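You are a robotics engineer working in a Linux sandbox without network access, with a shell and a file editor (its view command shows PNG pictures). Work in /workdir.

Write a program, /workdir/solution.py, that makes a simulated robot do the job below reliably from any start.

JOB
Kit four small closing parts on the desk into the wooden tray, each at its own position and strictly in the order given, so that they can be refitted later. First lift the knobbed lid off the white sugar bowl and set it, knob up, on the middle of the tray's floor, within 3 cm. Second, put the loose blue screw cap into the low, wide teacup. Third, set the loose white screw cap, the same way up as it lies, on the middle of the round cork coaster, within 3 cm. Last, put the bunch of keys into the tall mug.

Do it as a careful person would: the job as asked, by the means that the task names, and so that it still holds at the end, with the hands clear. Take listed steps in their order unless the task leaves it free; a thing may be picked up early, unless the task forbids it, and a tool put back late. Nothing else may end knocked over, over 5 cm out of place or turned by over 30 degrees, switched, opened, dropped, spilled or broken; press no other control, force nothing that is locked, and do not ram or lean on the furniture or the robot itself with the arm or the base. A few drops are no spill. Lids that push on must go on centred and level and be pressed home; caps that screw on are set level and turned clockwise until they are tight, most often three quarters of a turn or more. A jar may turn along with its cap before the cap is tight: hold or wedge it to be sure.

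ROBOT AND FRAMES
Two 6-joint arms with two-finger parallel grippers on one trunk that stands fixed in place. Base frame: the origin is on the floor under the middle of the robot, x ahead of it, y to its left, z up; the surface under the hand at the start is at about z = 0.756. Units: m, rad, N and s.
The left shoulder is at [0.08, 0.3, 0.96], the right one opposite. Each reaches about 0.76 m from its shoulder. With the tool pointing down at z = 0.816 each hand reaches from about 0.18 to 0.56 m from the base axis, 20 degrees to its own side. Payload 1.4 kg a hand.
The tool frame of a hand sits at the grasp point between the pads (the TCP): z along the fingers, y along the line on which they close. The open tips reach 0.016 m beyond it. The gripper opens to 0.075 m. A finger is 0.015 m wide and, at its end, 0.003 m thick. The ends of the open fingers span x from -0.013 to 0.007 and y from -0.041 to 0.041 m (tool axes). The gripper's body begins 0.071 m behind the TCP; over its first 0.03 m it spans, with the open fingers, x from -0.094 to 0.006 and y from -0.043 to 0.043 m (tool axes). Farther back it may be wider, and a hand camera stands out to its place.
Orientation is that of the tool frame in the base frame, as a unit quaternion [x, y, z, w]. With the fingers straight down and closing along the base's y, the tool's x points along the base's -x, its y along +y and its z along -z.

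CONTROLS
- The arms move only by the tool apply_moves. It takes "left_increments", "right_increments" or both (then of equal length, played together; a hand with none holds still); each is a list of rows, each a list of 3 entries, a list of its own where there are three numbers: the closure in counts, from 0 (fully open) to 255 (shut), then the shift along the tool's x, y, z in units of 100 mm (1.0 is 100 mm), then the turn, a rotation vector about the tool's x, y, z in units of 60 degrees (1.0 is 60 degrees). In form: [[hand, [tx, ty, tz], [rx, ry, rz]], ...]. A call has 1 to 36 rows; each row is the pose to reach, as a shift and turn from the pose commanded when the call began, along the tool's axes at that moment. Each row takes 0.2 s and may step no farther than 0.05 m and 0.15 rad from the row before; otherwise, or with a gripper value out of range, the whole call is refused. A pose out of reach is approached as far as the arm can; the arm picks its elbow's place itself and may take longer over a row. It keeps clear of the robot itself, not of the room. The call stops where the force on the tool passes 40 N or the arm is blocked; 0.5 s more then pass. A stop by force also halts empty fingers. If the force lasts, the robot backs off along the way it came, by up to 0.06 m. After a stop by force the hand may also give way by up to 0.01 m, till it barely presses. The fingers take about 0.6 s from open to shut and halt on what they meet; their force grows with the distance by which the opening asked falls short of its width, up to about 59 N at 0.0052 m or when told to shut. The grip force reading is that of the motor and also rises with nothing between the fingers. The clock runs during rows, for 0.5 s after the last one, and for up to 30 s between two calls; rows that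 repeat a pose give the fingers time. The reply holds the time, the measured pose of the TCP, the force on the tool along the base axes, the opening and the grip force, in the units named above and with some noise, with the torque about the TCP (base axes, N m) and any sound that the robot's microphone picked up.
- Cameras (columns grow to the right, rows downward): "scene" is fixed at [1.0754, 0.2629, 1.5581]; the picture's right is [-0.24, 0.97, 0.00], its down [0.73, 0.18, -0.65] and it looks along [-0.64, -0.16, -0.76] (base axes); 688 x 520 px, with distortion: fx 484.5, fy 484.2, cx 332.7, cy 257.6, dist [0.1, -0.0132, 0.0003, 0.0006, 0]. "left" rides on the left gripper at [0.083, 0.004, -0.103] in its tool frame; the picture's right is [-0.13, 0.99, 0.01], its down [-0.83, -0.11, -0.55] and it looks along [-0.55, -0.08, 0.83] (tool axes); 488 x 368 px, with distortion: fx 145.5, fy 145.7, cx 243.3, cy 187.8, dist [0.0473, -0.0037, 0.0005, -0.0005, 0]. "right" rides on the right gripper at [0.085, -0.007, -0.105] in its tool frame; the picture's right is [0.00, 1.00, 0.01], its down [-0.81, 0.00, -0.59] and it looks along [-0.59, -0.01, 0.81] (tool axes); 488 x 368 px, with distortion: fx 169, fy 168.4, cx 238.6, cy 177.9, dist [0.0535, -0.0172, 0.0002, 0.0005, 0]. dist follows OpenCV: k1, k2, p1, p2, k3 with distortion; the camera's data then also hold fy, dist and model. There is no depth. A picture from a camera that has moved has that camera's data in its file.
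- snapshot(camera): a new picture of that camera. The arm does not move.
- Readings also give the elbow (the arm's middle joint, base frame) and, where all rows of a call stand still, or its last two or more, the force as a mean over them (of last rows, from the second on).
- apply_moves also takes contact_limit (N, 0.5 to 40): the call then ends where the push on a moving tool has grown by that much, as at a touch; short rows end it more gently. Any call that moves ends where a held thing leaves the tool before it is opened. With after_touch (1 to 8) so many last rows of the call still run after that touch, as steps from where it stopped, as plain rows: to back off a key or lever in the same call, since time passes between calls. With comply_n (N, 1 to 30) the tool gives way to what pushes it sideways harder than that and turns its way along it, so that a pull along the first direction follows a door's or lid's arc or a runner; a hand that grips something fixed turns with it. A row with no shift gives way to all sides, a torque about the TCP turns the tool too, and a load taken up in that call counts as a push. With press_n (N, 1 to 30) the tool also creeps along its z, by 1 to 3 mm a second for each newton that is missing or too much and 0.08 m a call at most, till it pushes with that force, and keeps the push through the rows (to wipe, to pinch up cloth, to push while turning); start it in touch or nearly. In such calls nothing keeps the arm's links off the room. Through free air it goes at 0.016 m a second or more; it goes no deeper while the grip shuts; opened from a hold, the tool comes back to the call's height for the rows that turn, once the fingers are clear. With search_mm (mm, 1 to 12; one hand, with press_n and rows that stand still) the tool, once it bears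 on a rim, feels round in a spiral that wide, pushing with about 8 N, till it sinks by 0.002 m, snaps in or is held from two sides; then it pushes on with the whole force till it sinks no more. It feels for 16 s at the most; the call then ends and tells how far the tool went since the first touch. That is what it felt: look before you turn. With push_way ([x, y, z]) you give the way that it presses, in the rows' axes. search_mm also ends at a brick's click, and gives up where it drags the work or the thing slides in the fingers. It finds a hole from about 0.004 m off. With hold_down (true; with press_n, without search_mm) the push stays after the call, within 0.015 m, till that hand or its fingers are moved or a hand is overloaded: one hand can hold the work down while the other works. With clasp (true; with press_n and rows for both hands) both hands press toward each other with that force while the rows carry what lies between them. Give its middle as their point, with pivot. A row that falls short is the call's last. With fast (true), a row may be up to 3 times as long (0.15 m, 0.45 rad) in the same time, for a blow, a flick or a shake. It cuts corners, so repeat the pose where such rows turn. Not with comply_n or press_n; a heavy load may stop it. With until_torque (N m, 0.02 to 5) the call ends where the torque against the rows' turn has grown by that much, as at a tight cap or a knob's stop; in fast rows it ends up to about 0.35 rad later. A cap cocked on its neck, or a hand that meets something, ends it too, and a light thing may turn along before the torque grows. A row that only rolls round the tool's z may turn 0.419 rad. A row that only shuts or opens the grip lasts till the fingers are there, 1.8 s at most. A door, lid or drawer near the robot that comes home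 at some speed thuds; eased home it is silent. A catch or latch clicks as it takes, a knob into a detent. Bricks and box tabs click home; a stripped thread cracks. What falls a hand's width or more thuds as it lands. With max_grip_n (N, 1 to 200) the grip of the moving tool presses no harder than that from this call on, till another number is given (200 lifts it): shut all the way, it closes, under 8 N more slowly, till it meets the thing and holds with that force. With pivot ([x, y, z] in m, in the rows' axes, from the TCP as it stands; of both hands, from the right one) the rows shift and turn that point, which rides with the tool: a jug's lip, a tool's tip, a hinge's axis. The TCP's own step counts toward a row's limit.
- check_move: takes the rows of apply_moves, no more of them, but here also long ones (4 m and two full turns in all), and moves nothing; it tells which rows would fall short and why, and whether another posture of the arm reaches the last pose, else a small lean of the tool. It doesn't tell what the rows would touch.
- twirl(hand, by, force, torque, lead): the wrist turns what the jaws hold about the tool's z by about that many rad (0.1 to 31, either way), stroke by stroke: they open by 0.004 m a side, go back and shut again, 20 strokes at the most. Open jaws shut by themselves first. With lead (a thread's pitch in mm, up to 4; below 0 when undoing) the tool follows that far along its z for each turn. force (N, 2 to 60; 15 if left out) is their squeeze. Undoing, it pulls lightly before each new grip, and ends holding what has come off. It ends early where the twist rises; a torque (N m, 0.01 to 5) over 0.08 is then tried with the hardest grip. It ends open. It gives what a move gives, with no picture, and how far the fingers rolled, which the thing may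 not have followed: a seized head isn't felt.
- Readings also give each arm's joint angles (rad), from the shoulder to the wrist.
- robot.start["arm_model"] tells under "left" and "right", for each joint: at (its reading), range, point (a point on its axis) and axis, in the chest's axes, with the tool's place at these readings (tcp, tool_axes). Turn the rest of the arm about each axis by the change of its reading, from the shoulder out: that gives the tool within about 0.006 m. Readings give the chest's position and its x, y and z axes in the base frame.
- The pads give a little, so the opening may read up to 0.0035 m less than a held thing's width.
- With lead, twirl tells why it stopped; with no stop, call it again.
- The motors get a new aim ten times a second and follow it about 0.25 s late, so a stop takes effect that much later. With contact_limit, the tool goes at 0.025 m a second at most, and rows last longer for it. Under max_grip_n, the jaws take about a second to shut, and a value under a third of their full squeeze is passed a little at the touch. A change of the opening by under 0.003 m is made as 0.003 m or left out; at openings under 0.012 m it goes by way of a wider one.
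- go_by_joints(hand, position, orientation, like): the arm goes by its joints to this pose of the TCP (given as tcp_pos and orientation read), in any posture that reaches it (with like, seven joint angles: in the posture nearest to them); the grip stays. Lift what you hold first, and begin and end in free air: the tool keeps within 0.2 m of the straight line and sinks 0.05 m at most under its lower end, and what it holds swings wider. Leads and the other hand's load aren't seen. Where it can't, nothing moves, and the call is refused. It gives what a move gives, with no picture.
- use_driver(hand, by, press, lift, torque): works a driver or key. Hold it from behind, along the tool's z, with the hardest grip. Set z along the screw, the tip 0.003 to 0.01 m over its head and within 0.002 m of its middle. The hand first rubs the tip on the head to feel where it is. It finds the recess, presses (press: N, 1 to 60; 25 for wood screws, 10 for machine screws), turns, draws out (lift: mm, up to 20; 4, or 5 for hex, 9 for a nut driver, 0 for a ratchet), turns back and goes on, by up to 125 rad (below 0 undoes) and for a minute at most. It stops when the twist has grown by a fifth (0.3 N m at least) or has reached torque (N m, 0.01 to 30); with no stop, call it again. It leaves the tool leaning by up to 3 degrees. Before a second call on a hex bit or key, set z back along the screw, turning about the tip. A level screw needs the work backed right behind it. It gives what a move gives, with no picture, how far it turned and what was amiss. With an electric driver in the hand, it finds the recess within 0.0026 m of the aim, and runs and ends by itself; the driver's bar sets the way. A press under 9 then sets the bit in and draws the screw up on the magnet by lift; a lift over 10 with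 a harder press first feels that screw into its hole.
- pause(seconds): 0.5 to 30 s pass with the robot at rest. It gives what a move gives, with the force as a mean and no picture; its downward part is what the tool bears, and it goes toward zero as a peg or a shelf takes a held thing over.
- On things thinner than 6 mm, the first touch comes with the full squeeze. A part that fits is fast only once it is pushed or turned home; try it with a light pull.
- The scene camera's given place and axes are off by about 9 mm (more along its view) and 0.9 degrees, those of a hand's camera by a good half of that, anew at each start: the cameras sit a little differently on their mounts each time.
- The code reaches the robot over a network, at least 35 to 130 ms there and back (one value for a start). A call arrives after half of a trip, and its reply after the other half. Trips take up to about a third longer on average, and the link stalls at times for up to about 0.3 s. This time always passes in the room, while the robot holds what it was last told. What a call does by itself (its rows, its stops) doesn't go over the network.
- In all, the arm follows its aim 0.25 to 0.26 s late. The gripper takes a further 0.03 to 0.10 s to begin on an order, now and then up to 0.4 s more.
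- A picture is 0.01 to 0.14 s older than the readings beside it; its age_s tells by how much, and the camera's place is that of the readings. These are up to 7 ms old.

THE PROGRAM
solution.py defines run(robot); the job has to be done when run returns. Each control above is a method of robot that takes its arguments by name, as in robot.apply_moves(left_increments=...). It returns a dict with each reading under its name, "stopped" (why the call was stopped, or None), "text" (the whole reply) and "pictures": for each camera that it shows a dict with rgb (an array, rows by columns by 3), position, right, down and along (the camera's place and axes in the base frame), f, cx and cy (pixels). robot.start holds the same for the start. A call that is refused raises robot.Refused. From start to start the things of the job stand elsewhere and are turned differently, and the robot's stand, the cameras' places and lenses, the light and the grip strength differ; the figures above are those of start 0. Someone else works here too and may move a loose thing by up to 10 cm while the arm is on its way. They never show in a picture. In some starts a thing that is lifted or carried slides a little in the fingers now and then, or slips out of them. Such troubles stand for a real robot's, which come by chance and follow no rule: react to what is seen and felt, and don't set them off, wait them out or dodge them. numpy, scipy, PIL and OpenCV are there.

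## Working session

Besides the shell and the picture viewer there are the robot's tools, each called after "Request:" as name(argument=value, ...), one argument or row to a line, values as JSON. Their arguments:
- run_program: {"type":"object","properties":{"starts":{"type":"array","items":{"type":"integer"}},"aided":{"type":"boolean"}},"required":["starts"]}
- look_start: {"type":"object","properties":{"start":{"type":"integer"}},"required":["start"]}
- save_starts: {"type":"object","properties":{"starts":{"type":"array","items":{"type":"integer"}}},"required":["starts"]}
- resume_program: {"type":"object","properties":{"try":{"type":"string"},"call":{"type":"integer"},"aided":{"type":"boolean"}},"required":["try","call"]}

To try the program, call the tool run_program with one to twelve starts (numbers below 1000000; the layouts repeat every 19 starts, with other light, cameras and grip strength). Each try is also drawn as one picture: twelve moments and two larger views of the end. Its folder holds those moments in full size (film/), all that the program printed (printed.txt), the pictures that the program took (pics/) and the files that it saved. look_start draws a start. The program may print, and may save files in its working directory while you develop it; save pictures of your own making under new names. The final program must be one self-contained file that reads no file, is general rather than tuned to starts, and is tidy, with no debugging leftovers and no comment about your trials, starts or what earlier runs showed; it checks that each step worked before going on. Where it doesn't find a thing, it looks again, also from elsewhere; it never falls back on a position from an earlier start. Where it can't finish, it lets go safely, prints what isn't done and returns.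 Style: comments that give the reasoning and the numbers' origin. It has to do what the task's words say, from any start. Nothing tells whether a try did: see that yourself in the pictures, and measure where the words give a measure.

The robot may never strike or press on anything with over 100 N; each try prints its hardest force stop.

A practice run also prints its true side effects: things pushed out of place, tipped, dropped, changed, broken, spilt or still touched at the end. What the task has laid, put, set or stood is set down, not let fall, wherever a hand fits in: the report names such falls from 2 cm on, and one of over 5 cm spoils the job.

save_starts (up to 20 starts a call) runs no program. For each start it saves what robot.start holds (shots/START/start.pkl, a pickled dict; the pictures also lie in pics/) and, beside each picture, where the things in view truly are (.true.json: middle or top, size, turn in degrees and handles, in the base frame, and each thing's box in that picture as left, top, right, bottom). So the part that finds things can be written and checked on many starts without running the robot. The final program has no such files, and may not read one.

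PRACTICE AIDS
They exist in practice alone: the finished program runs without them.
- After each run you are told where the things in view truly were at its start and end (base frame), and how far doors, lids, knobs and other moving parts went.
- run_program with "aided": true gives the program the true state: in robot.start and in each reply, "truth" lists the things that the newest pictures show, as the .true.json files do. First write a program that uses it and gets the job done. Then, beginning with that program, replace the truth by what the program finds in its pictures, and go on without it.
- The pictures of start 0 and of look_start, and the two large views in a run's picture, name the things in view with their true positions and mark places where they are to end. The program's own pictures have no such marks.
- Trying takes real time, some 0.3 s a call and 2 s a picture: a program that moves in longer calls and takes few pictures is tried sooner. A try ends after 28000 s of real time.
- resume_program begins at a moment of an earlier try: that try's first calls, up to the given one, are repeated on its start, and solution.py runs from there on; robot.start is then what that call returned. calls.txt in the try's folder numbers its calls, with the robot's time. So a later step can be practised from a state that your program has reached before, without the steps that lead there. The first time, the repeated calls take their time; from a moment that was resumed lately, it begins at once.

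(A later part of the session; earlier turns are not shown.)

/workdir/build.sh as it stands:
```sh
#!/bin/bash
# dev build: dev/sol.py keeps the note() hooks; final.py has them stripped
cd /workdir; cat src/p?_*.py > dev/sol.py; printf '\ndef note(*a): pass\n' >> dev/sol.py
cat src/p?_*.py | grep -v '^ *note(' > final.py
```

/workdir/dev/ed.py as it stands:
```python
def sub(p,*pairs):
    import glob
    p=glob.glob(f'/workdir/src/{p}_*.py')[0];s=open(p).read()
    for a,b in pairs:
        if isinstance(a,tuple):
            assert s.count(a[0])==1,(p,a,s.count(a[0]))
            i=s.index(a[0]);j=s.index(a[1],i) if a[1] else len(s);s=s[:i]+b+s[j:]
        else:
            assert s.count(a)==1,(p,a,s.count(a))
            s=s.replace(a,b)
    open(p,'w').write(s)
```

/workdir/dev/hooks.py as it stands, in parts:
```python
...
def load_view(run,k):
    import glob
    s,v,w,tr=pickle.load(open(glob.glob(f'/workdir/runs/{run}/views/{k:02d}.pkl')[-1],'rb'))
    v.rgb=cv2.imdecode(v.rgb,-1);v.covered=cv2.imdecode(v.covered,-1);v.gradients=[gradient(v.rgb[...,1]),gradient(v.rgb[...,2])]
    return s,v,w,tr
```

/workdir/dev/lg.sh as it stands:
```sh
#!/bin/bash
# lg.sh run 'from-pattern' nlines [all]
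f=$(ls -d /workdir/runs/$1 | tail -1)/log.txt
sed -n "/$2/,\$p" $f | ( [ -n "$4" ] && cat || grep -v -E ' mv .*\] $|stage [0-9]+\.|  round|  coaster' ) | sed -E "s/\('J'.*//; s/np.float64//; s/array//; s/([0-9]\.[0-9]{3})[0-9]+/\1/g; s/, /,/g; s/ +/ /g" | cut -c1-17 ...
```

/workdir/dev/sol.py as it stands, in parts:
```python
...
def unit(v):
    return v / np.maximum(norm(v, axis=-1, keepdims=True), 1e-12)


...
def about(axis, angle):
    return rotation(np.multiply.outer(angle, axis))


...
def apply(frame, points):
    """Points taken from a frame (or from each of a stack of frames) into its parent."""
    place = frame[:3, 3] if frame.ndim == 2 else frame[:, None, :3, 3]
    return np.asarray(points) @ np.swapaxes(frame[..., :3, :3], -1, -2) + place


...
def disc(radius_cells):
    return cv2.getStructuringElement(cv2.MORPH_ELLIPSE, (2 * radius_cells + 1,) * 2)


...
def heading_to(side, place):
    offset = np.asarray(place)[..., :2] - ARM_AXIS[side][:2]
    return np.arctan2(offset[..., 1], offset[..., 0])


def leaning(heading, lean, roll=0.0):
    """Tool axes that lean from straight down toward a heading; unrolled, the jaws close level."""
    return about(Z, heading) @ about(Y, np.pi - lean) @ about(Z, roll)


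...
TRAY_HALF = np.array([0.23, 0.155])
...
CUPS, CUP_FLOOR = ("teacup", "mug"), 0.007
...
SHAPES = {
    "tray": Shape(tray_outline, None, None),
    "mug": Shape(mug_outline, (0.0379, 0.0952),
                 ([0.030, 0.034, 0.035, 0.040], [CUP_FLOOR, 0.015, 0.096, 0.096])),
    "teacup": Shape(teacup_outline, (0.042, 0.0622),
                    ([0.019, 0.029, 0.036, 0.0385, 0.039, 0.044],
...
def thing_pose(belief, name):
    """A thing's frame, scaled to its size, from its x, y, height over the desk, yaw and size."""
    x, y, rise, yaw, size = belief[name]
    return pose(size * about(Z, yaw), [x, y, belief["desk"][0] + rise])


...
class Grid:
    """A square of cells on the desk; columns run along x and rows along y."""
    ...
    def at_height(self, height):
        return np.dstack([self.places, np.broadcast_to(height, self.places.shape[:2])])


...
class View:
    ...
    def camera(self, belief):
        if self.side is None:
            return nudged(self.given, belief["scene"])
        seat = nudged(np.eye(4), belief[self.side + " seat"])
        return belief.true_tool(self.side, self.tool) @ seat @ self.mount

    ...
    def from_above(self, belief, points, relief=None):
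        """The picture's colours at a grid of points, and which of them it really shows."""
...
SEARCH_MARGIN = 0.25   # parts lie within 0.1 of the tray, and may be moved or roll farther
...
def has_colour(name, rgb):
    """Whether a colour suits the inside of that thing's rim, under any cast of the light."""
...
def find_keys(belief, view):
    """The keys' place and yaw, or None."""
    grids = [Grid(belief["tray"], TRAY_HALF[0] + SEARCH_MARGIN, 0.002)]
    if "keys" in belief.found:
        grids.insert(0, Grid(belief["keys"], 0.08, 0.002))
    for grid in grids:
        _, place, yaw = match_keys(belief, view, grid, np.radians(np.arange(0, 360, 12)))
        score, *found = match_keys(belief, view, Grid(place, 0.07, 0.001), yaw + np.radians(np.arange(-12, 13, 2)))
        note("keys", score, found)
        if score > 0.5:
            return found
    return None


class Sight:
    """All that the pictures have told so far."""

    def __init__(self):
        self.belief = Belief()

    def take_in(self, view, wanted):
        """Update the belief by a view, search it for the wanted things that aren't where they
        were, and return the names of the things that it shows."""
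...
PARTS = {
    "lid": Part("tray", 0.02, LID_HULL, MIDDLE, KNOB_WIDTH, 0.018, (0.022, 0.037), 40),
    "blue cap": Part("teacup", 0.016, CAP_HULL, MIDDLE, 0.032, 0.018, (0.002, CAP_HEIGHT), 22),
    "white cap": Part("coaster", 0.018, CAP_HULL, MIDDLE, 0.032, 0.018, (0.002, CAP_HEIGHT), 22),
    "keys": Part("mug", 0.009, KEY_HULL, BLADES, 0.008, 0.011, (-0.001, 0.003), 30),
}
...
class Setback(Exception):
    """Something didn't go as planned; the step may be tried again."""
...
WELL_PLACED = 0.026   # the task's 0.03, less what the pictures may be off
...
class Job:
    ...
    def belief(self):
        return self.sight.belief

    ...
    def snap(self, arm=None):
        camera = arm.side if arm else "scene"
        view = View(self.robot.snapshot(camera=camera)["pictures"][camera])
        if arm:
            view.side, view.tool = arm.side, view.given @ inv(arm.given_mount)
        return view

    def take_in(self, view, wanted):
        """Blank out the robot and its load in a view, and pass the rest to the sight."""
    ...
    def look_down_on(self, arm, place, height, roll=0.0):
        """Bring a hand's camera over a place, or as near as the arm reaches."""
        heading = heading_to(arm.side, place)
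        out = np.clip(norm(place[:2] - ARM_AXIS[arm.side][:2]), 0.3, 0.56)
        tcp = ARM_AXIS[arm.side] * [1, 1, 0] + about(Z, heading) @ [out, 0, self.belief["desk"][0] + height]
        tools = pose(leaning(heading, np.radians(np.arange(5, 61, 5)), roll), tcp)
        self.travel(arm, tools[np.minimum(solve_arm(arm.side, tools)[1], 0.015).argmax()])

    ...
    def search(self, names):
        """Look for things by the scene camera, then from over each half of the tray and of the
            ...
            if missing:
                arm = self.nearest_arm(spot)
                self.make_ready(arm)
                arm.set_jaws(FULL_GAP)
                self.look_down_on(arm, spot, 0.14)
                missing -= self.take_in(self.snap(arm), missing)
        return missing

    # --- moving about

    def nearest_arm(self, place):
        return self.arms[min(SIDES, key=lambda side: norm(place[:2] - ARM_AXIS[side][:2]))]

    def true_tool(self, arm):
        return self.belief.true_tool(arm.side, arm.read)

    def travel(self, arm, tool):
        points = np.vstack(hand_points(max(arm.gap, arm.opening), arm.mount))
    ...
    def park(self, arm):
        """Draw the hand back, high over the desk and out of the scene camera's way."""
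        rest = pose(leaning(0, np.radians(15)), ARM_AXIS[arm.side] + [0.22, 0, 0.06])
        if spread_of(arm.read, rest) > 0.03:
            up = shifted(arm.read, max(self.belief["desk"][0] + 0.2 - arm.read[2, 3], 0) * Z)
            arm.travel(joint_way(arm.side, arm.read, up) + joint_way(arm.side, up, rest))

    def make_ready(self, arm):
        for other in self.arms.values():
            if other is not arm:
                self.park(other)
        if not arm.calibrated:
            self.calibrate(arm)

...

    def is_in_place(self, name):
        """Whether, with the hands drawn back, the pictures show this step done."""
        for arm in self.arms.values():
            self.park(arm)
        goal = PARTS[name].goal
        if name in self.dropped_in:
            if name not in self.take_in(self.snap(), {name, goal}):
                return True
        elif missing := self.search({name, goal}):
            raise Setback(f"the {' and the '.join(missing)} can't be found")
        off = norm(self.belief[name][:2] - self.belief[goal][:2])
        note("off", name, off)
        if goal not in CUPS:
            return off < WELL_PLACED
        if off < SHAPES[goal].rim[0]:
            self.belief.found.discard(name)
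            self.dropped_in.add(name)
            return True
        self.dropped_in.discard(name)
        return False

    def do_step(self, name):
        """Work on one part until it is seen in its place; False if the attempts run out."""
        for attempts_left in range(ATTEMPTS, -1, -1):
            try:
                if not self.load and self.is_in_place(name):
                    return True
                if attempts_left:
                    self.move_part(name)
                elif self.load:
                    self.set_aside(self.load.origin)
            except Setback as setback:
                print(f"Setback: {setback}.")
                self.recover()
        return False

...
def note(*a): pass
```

View /workdir/v/a.png

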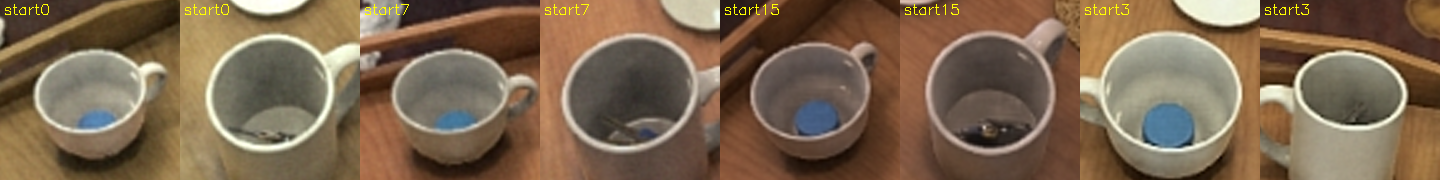

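View /workdir/v/b.png

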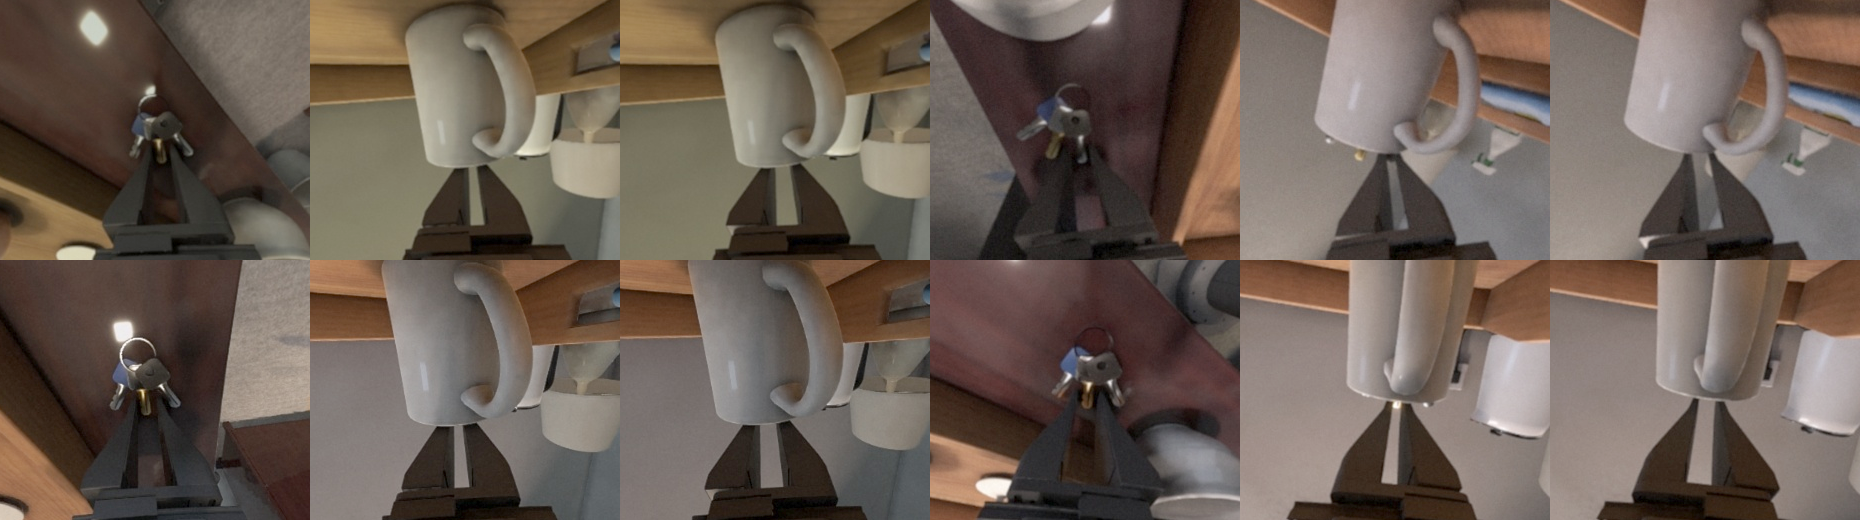

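```bash
cd /workdir/dev; cat > e6.py <<'E'
import sys,glob,os
from hooks import *
def measure(belief,view,cup):
    radius,height=SHAPES[cup].rim
    middle=apply(thing_pose(belief,cup),height*Z);grid=Grid(middle,radius,0.001)
    rgb,shown=view.from_above(belief,grid.at_height(middle[2]))
    shown&=norm(grid.places-middle[:2],axis=-1)<radius-0.006
    grey=cv2.GaussianBlur(rgb.mean(2).astype(np.float32),(0,0),1)+8
    ratio=grey/cv2.morphologyEx(grey,cv2.MORPH_CLOSE,disc(7))
    return [int((shown&(ratio<t)).sum()) for t in (0.85,0.8,0.7)] if cup=='mug' else int((shown&has_colour('blue cap',rgb)).sum()),unit(view.camera(belief)[:3,3]-middle)[2]
for run in sys.argv[1:]:
  o=[]
  for f in sorted(glob.glob(f'/workdir/runs/{run}/views/*.pkl')):
    k=int(os.path.basename(f)[:-4]);s,v,w,tr=load_view(run,k)
    if 'tray' not in s.belief.found or (v.side is None and len(w)<3 and w!={'keys','mug'}): continue
    seen=s.take_in(v,set())
    if 'mug' in seen:
        m,e=measure(s.belief,v,'mug')
        if e>0.6:o.append(f'{k}{(v.side or "s")[0]}:{"/".join(map(str,m))}'+(f' b{measure(s.belief,v,"teacup")[0]}' if 'teacup' in seen else ''))
  print(run,' | '.join(o),flush=True)
E
export OMP_NUM_THREADS=1; (python3 e6.py 012_start0 012_start7 008_start1 > /tmp/a.txt 2>&1 &  python3 e6.py 012_start15 012_start3 008_start2 > /tmp/b.txt 2>&1; wait); cat /tmp/a.txt /tmp/b.txt
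```

```text
012_start0 9s:104/22/0 b0 | 10s:93/22/0 b0 | 19s:83/21/0 b261 | 24s:94/17/0 b264 | 25s:75/21/0 b262 | 30s:126/66/11 b263
012_start7 9s:130/45/0 b0 | 10s:149/35/0 b0 | 16s:143/30/0 b280 | 24s:124/42/0 b283 | 25s:129/41/0 b281 | 30s:209/148/76 b280 | 31s:195/126/74 b283 | 32s:188/146/73 b283 | 33s:188/146/78 b282 | 34s:193/131/73 b280 | 35s:191/137/74 b282
008_start1 3l:0/0/0 | 9s:0/0/0 b0 | 10s:0/0/0 b0 | 19s:0/0/0 b651 | 24s:1/0/0 b658 | 25s:0/0/0 b655 | 28s:0/0/0 b655 | 33s:39/26/10 b657
012_start15 9s:216/68/0 b0 | 10s:211/67/0 b0 | 21s:234/63/0 b577 | 26s:244/68/0 b579 | 27s:238/80/0 b578 | 30s:237/65/0 b575 | 35s:386/248/179 b581
012_start3 3l:29/1/0 | 4l:0/0/0 b0 | 9s:0/0/0 b0 | 10s:0/0/0 b0 | 19s:0/0/0 b643 | 24s:1/0/0 b647 | 25s:2/0/0 b645 | 30s:101/62/13 b645
008_start2 9s:0/0/0 b0 | 10s:0/0/0 b0 | 19s:0/0/0 b724 | 24s:0/0/0 b728 | 25s:0/0/0 b727 | 28s:0/0/0 b728 | 31s:0/0/0 b732 | 34s:0/0/0 b731 | 37s:0/0/0 b728 | 40s:0/0/0 b731
```

```bash
cd /workdir/dev; python3 - <<'E'
from ed import sub
sub('p4',(('''    grids = [Grid(belief["tray"], TRAY_HALF[0] + SEARCH_MARGIN, 0.002)]''','        _, place, yaw = match_keys'),'''    # The keys score about 0.75, less beside a glare; a bottle with a blue label reaches 0.56.
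    grids = [(Grid(belief["tray"], TRAY_HALF[0] + SEARCH_MARGIN, 0.002), 0.62)]
    if "keys" in belief.found:
        grids.insert(0, (Grid(belief["keys"], 0.08, 0.002), 0.5))
    for grid, least in grids:
'''),('score > 0.5:\n            return found','score > least:\n            return found'),
('class Sight:','''def lies_in_cup(belief, view, name, cup):
    """Whether a part shows through a cup's mouth: the blue cap by its colour, the keys as thin
    streaks that are darker against the china than its own shading ever gets."""
    radius, height = SHAPES[cup].rim
    middle = apply(thing_pose(belief, cup), height * Z)
    grid = Grid(middle, radius, 0.001)
    rgb, shown = view.from_above(belief, grid.at_height(middle[2]))
    shown &= norm(grid.places - middle[:2], axis=-1) < radius - 0.006
    if name == "blue cap":
        return (shown & has_colour(name, rgb)).sum() > 50
    grey = cv2.GaussianBlur(rgb.mean(2), (0, 0), 1) + 8
    return (shown & (grey < 0.72 * cv2.morphologyEx(grey, cv2.MORPH_CLOSE, disc(7)))).sum() > 5


class Sight:'''))
sub('p7',(('    def is_in_place','    def do_step'),'''    def is_in_place(self, name):
        """Whether, with the hands drawn back, the pictures show this step done."""
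        for arm in self.arms.values():
            self.park(arm)
        goal = PARTS[name].goal
        if name in self.dropped_in and self.shows_in_cup(name):
            return True
        missing = self.search({name, goal})
        if missing == {name} and goal in CUPS:
            inside = name in self.dropped_in or self.shows_in_cup(name)
        elif not missing:
            off = norm(self.belief[name][:2] - self.belief[goal][:2])
            note("off", name, off)
            if goal not in CUPS:
                return off < WELL_PLACED
            inside = off < SHAPES[goal].rim[0]
        if missing and not (missing == {name} and goal in CUPS and inside):
            raise Setback(f"the {' and the '.join(missing)} can't be found")
        if inside:
            self.belief.found.discard(name)
            self.dropped_in.add(name)
        else:
            self.dropped_in.discard(name)
        return inside

'''),
('''    # --- moving about
''','''    def shows_in_cup(self, name):
        """Look into a part's cup by the scene camera and, failing that, from above it."""
        cup = PARTS[name].goal
        view = self.snap()
        if cup in self.take_in(view, {cup}) and lies_in_cup(self.belief, view, name, cup):
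            return True
        place = thing_pose(self.belief, cup)[:3, 3]
        arm = self.nearest_arm(place)
        self.make_ready(arm)
        # Rolled a quarter turn, the camera rides beside the fingers instead of behind them.
        self.look_down_on(arm, place + about(Z, heading_to(arm.side, place)) @ [0.04, -0.085, 0], 0.2, np.pi / 2)
        view = self.snap(arm)
        return cup in self.take_in(view, {cup}) and lies_in_cup(self.belief, view, name, cup)

    # --- moving about
'''))
E
cd /workdir; ./build.sh; rm dev/SNAP; cd dev; python3 -c "
from sol import *
print(leaning(0,0.3,np.pi/2)@[0.085,0,-0.105])"; ./lg.sh 009_start2 'stage' 24 all | cut -c1-120
```

```text
[-0.03102962  0.085       0.10031033]
 29 stage 51.6 [0.7,1.0,-0.6]
 30 mv r 1 t27.9 at [490.1,-25.3,827.9] lag [2.5,2.2,-7.1,0.1,-0.9,-2.1] gap 0.06 F [6.1,3.1,0.1] 
 31 mv r 1 t28.7 at [486.7,-27.1,816.5] lag [-0.2,-3.7,-4.4,1.1,-0.9,2.7] gap 0.06 F [-2.9,-0.9,0.1] 
 31 stage 40.0 [1.0,0.1,4.7]
 31 mv r 1 t29.5 at [488.9,-25.6,808.0] lag [-1.5,0.5,-1.1,-0.1,-2.3,-2.1] gap 0.06 F [5.6,3.4,0.3] 
 32 mv r 1 t30.4 at [483.7,-29.3,793.8] lag [6.5,-16.7,-0.5,3.9,-0.0,7.4] gap 0.06 F [-7.8,-3.6,-1.1] 
 33 mv r 1 t31.2 at [490.3,-26.0,807.8] lag [1.0,-8.6,0.8,1.3,-1.1,2.8] gap 0.06 F [-4.8,-1.9,-1.2] 
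 33 stage 22.0 [-2.6,-1.0,-4.6]
 33 mv r 1 t32.0 at [488.2,-27.4,792.4] lag [1.9,-6.4,4.2,0.8,-0.7,2.7] gap 0.06 F [-5.6,-2.2,-0.1] 
 33 stage 11.0 [-0.5,0.4,-0.2]
 34 mv r 1 t32.8 at [488.1,-26.9,786.6] lag [-0.3,-4.4,4.1,0.9,-1.2,2.5] gap 0.06 F [3.5,2.5,-0.6] 
 34 stage 5.0 [-0.4,-0.1,-0.4]
 35 mv r 1 t33.6 at [488.1,-27.0,781.2] lag [-2.3,-4.4,2.1,0.9,-1.1,2.9] gap 0.06 F [10.1,6.5,-0.5] 
 35 stage 0 [-0.4,-0.0,0.0]
 39 mv r 5 t38.8 at [489.9,-27.1,787.7] lag [1.3,5.9,0.7,-0.9,-1.0,-3.6] gap 0.0 F [-7.2,-4.1,0.5] 
 41 mv r 8 t41.0 at [491.4,-27.8,851.6] lag [-6.9,15.6,0.6,-1.5,0.7,-7.9] gap 0.0 F [-7.2,-3.4,0.6] 
 44 mv r 12 t44.1 at [603.9,-60.3,966.6] lag [6.9,-18.1,2.0,-0.7,-2.5,6.5] gap 0.0 F [7.6,4.0,-1.4] 
 47 mv r 12 t47.2 at [493.9,-28.8,856.9] lag [-10.5,9.6,-2.1,-2.5,1.0,-5.3] gap 0.0 F [-7.5,-4.4,0.1] 
 48 mv r 1 t48.1 at [492.2,-29.4,857.8] lag [-10.2,26.1,-3.8,-4.5,2.3,-0.9] gap 0.0 F [-0.4,0.0,1.0] 
 48 mv r 1 t48.9 at [484.2,-28.0,856.4] lag [-9.2,26.4,-0.6,-1.1,3.3,-0.4] gap 0.0 F [-1.1,-1.6,1.0] 
 49 mv r 1 t49.7 at [484.2,-28.0,856.5] lag [-8.3,28.7,2.8,2.4,4.2,-0.0] gap 0.0 F [-2.0,-0.7,1.4] 
 49 stage 73.7 [3.5,0.9,0.4]
 50 mv r 2 t50.7 at [484.9,-27.5,813.2] lag [5.9,7.7,5.2,5.2,4.7,10.0] gap 0.0 F [-0.9,-0.2,0.1] 
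 50 mv r 1 t51.5 at [487.5,-26.6,821.6] lag [2.8,8.0,4.4,5.3,4.2,11.7] gap 0.0 F [13.2,7.6,-0.8] 
```

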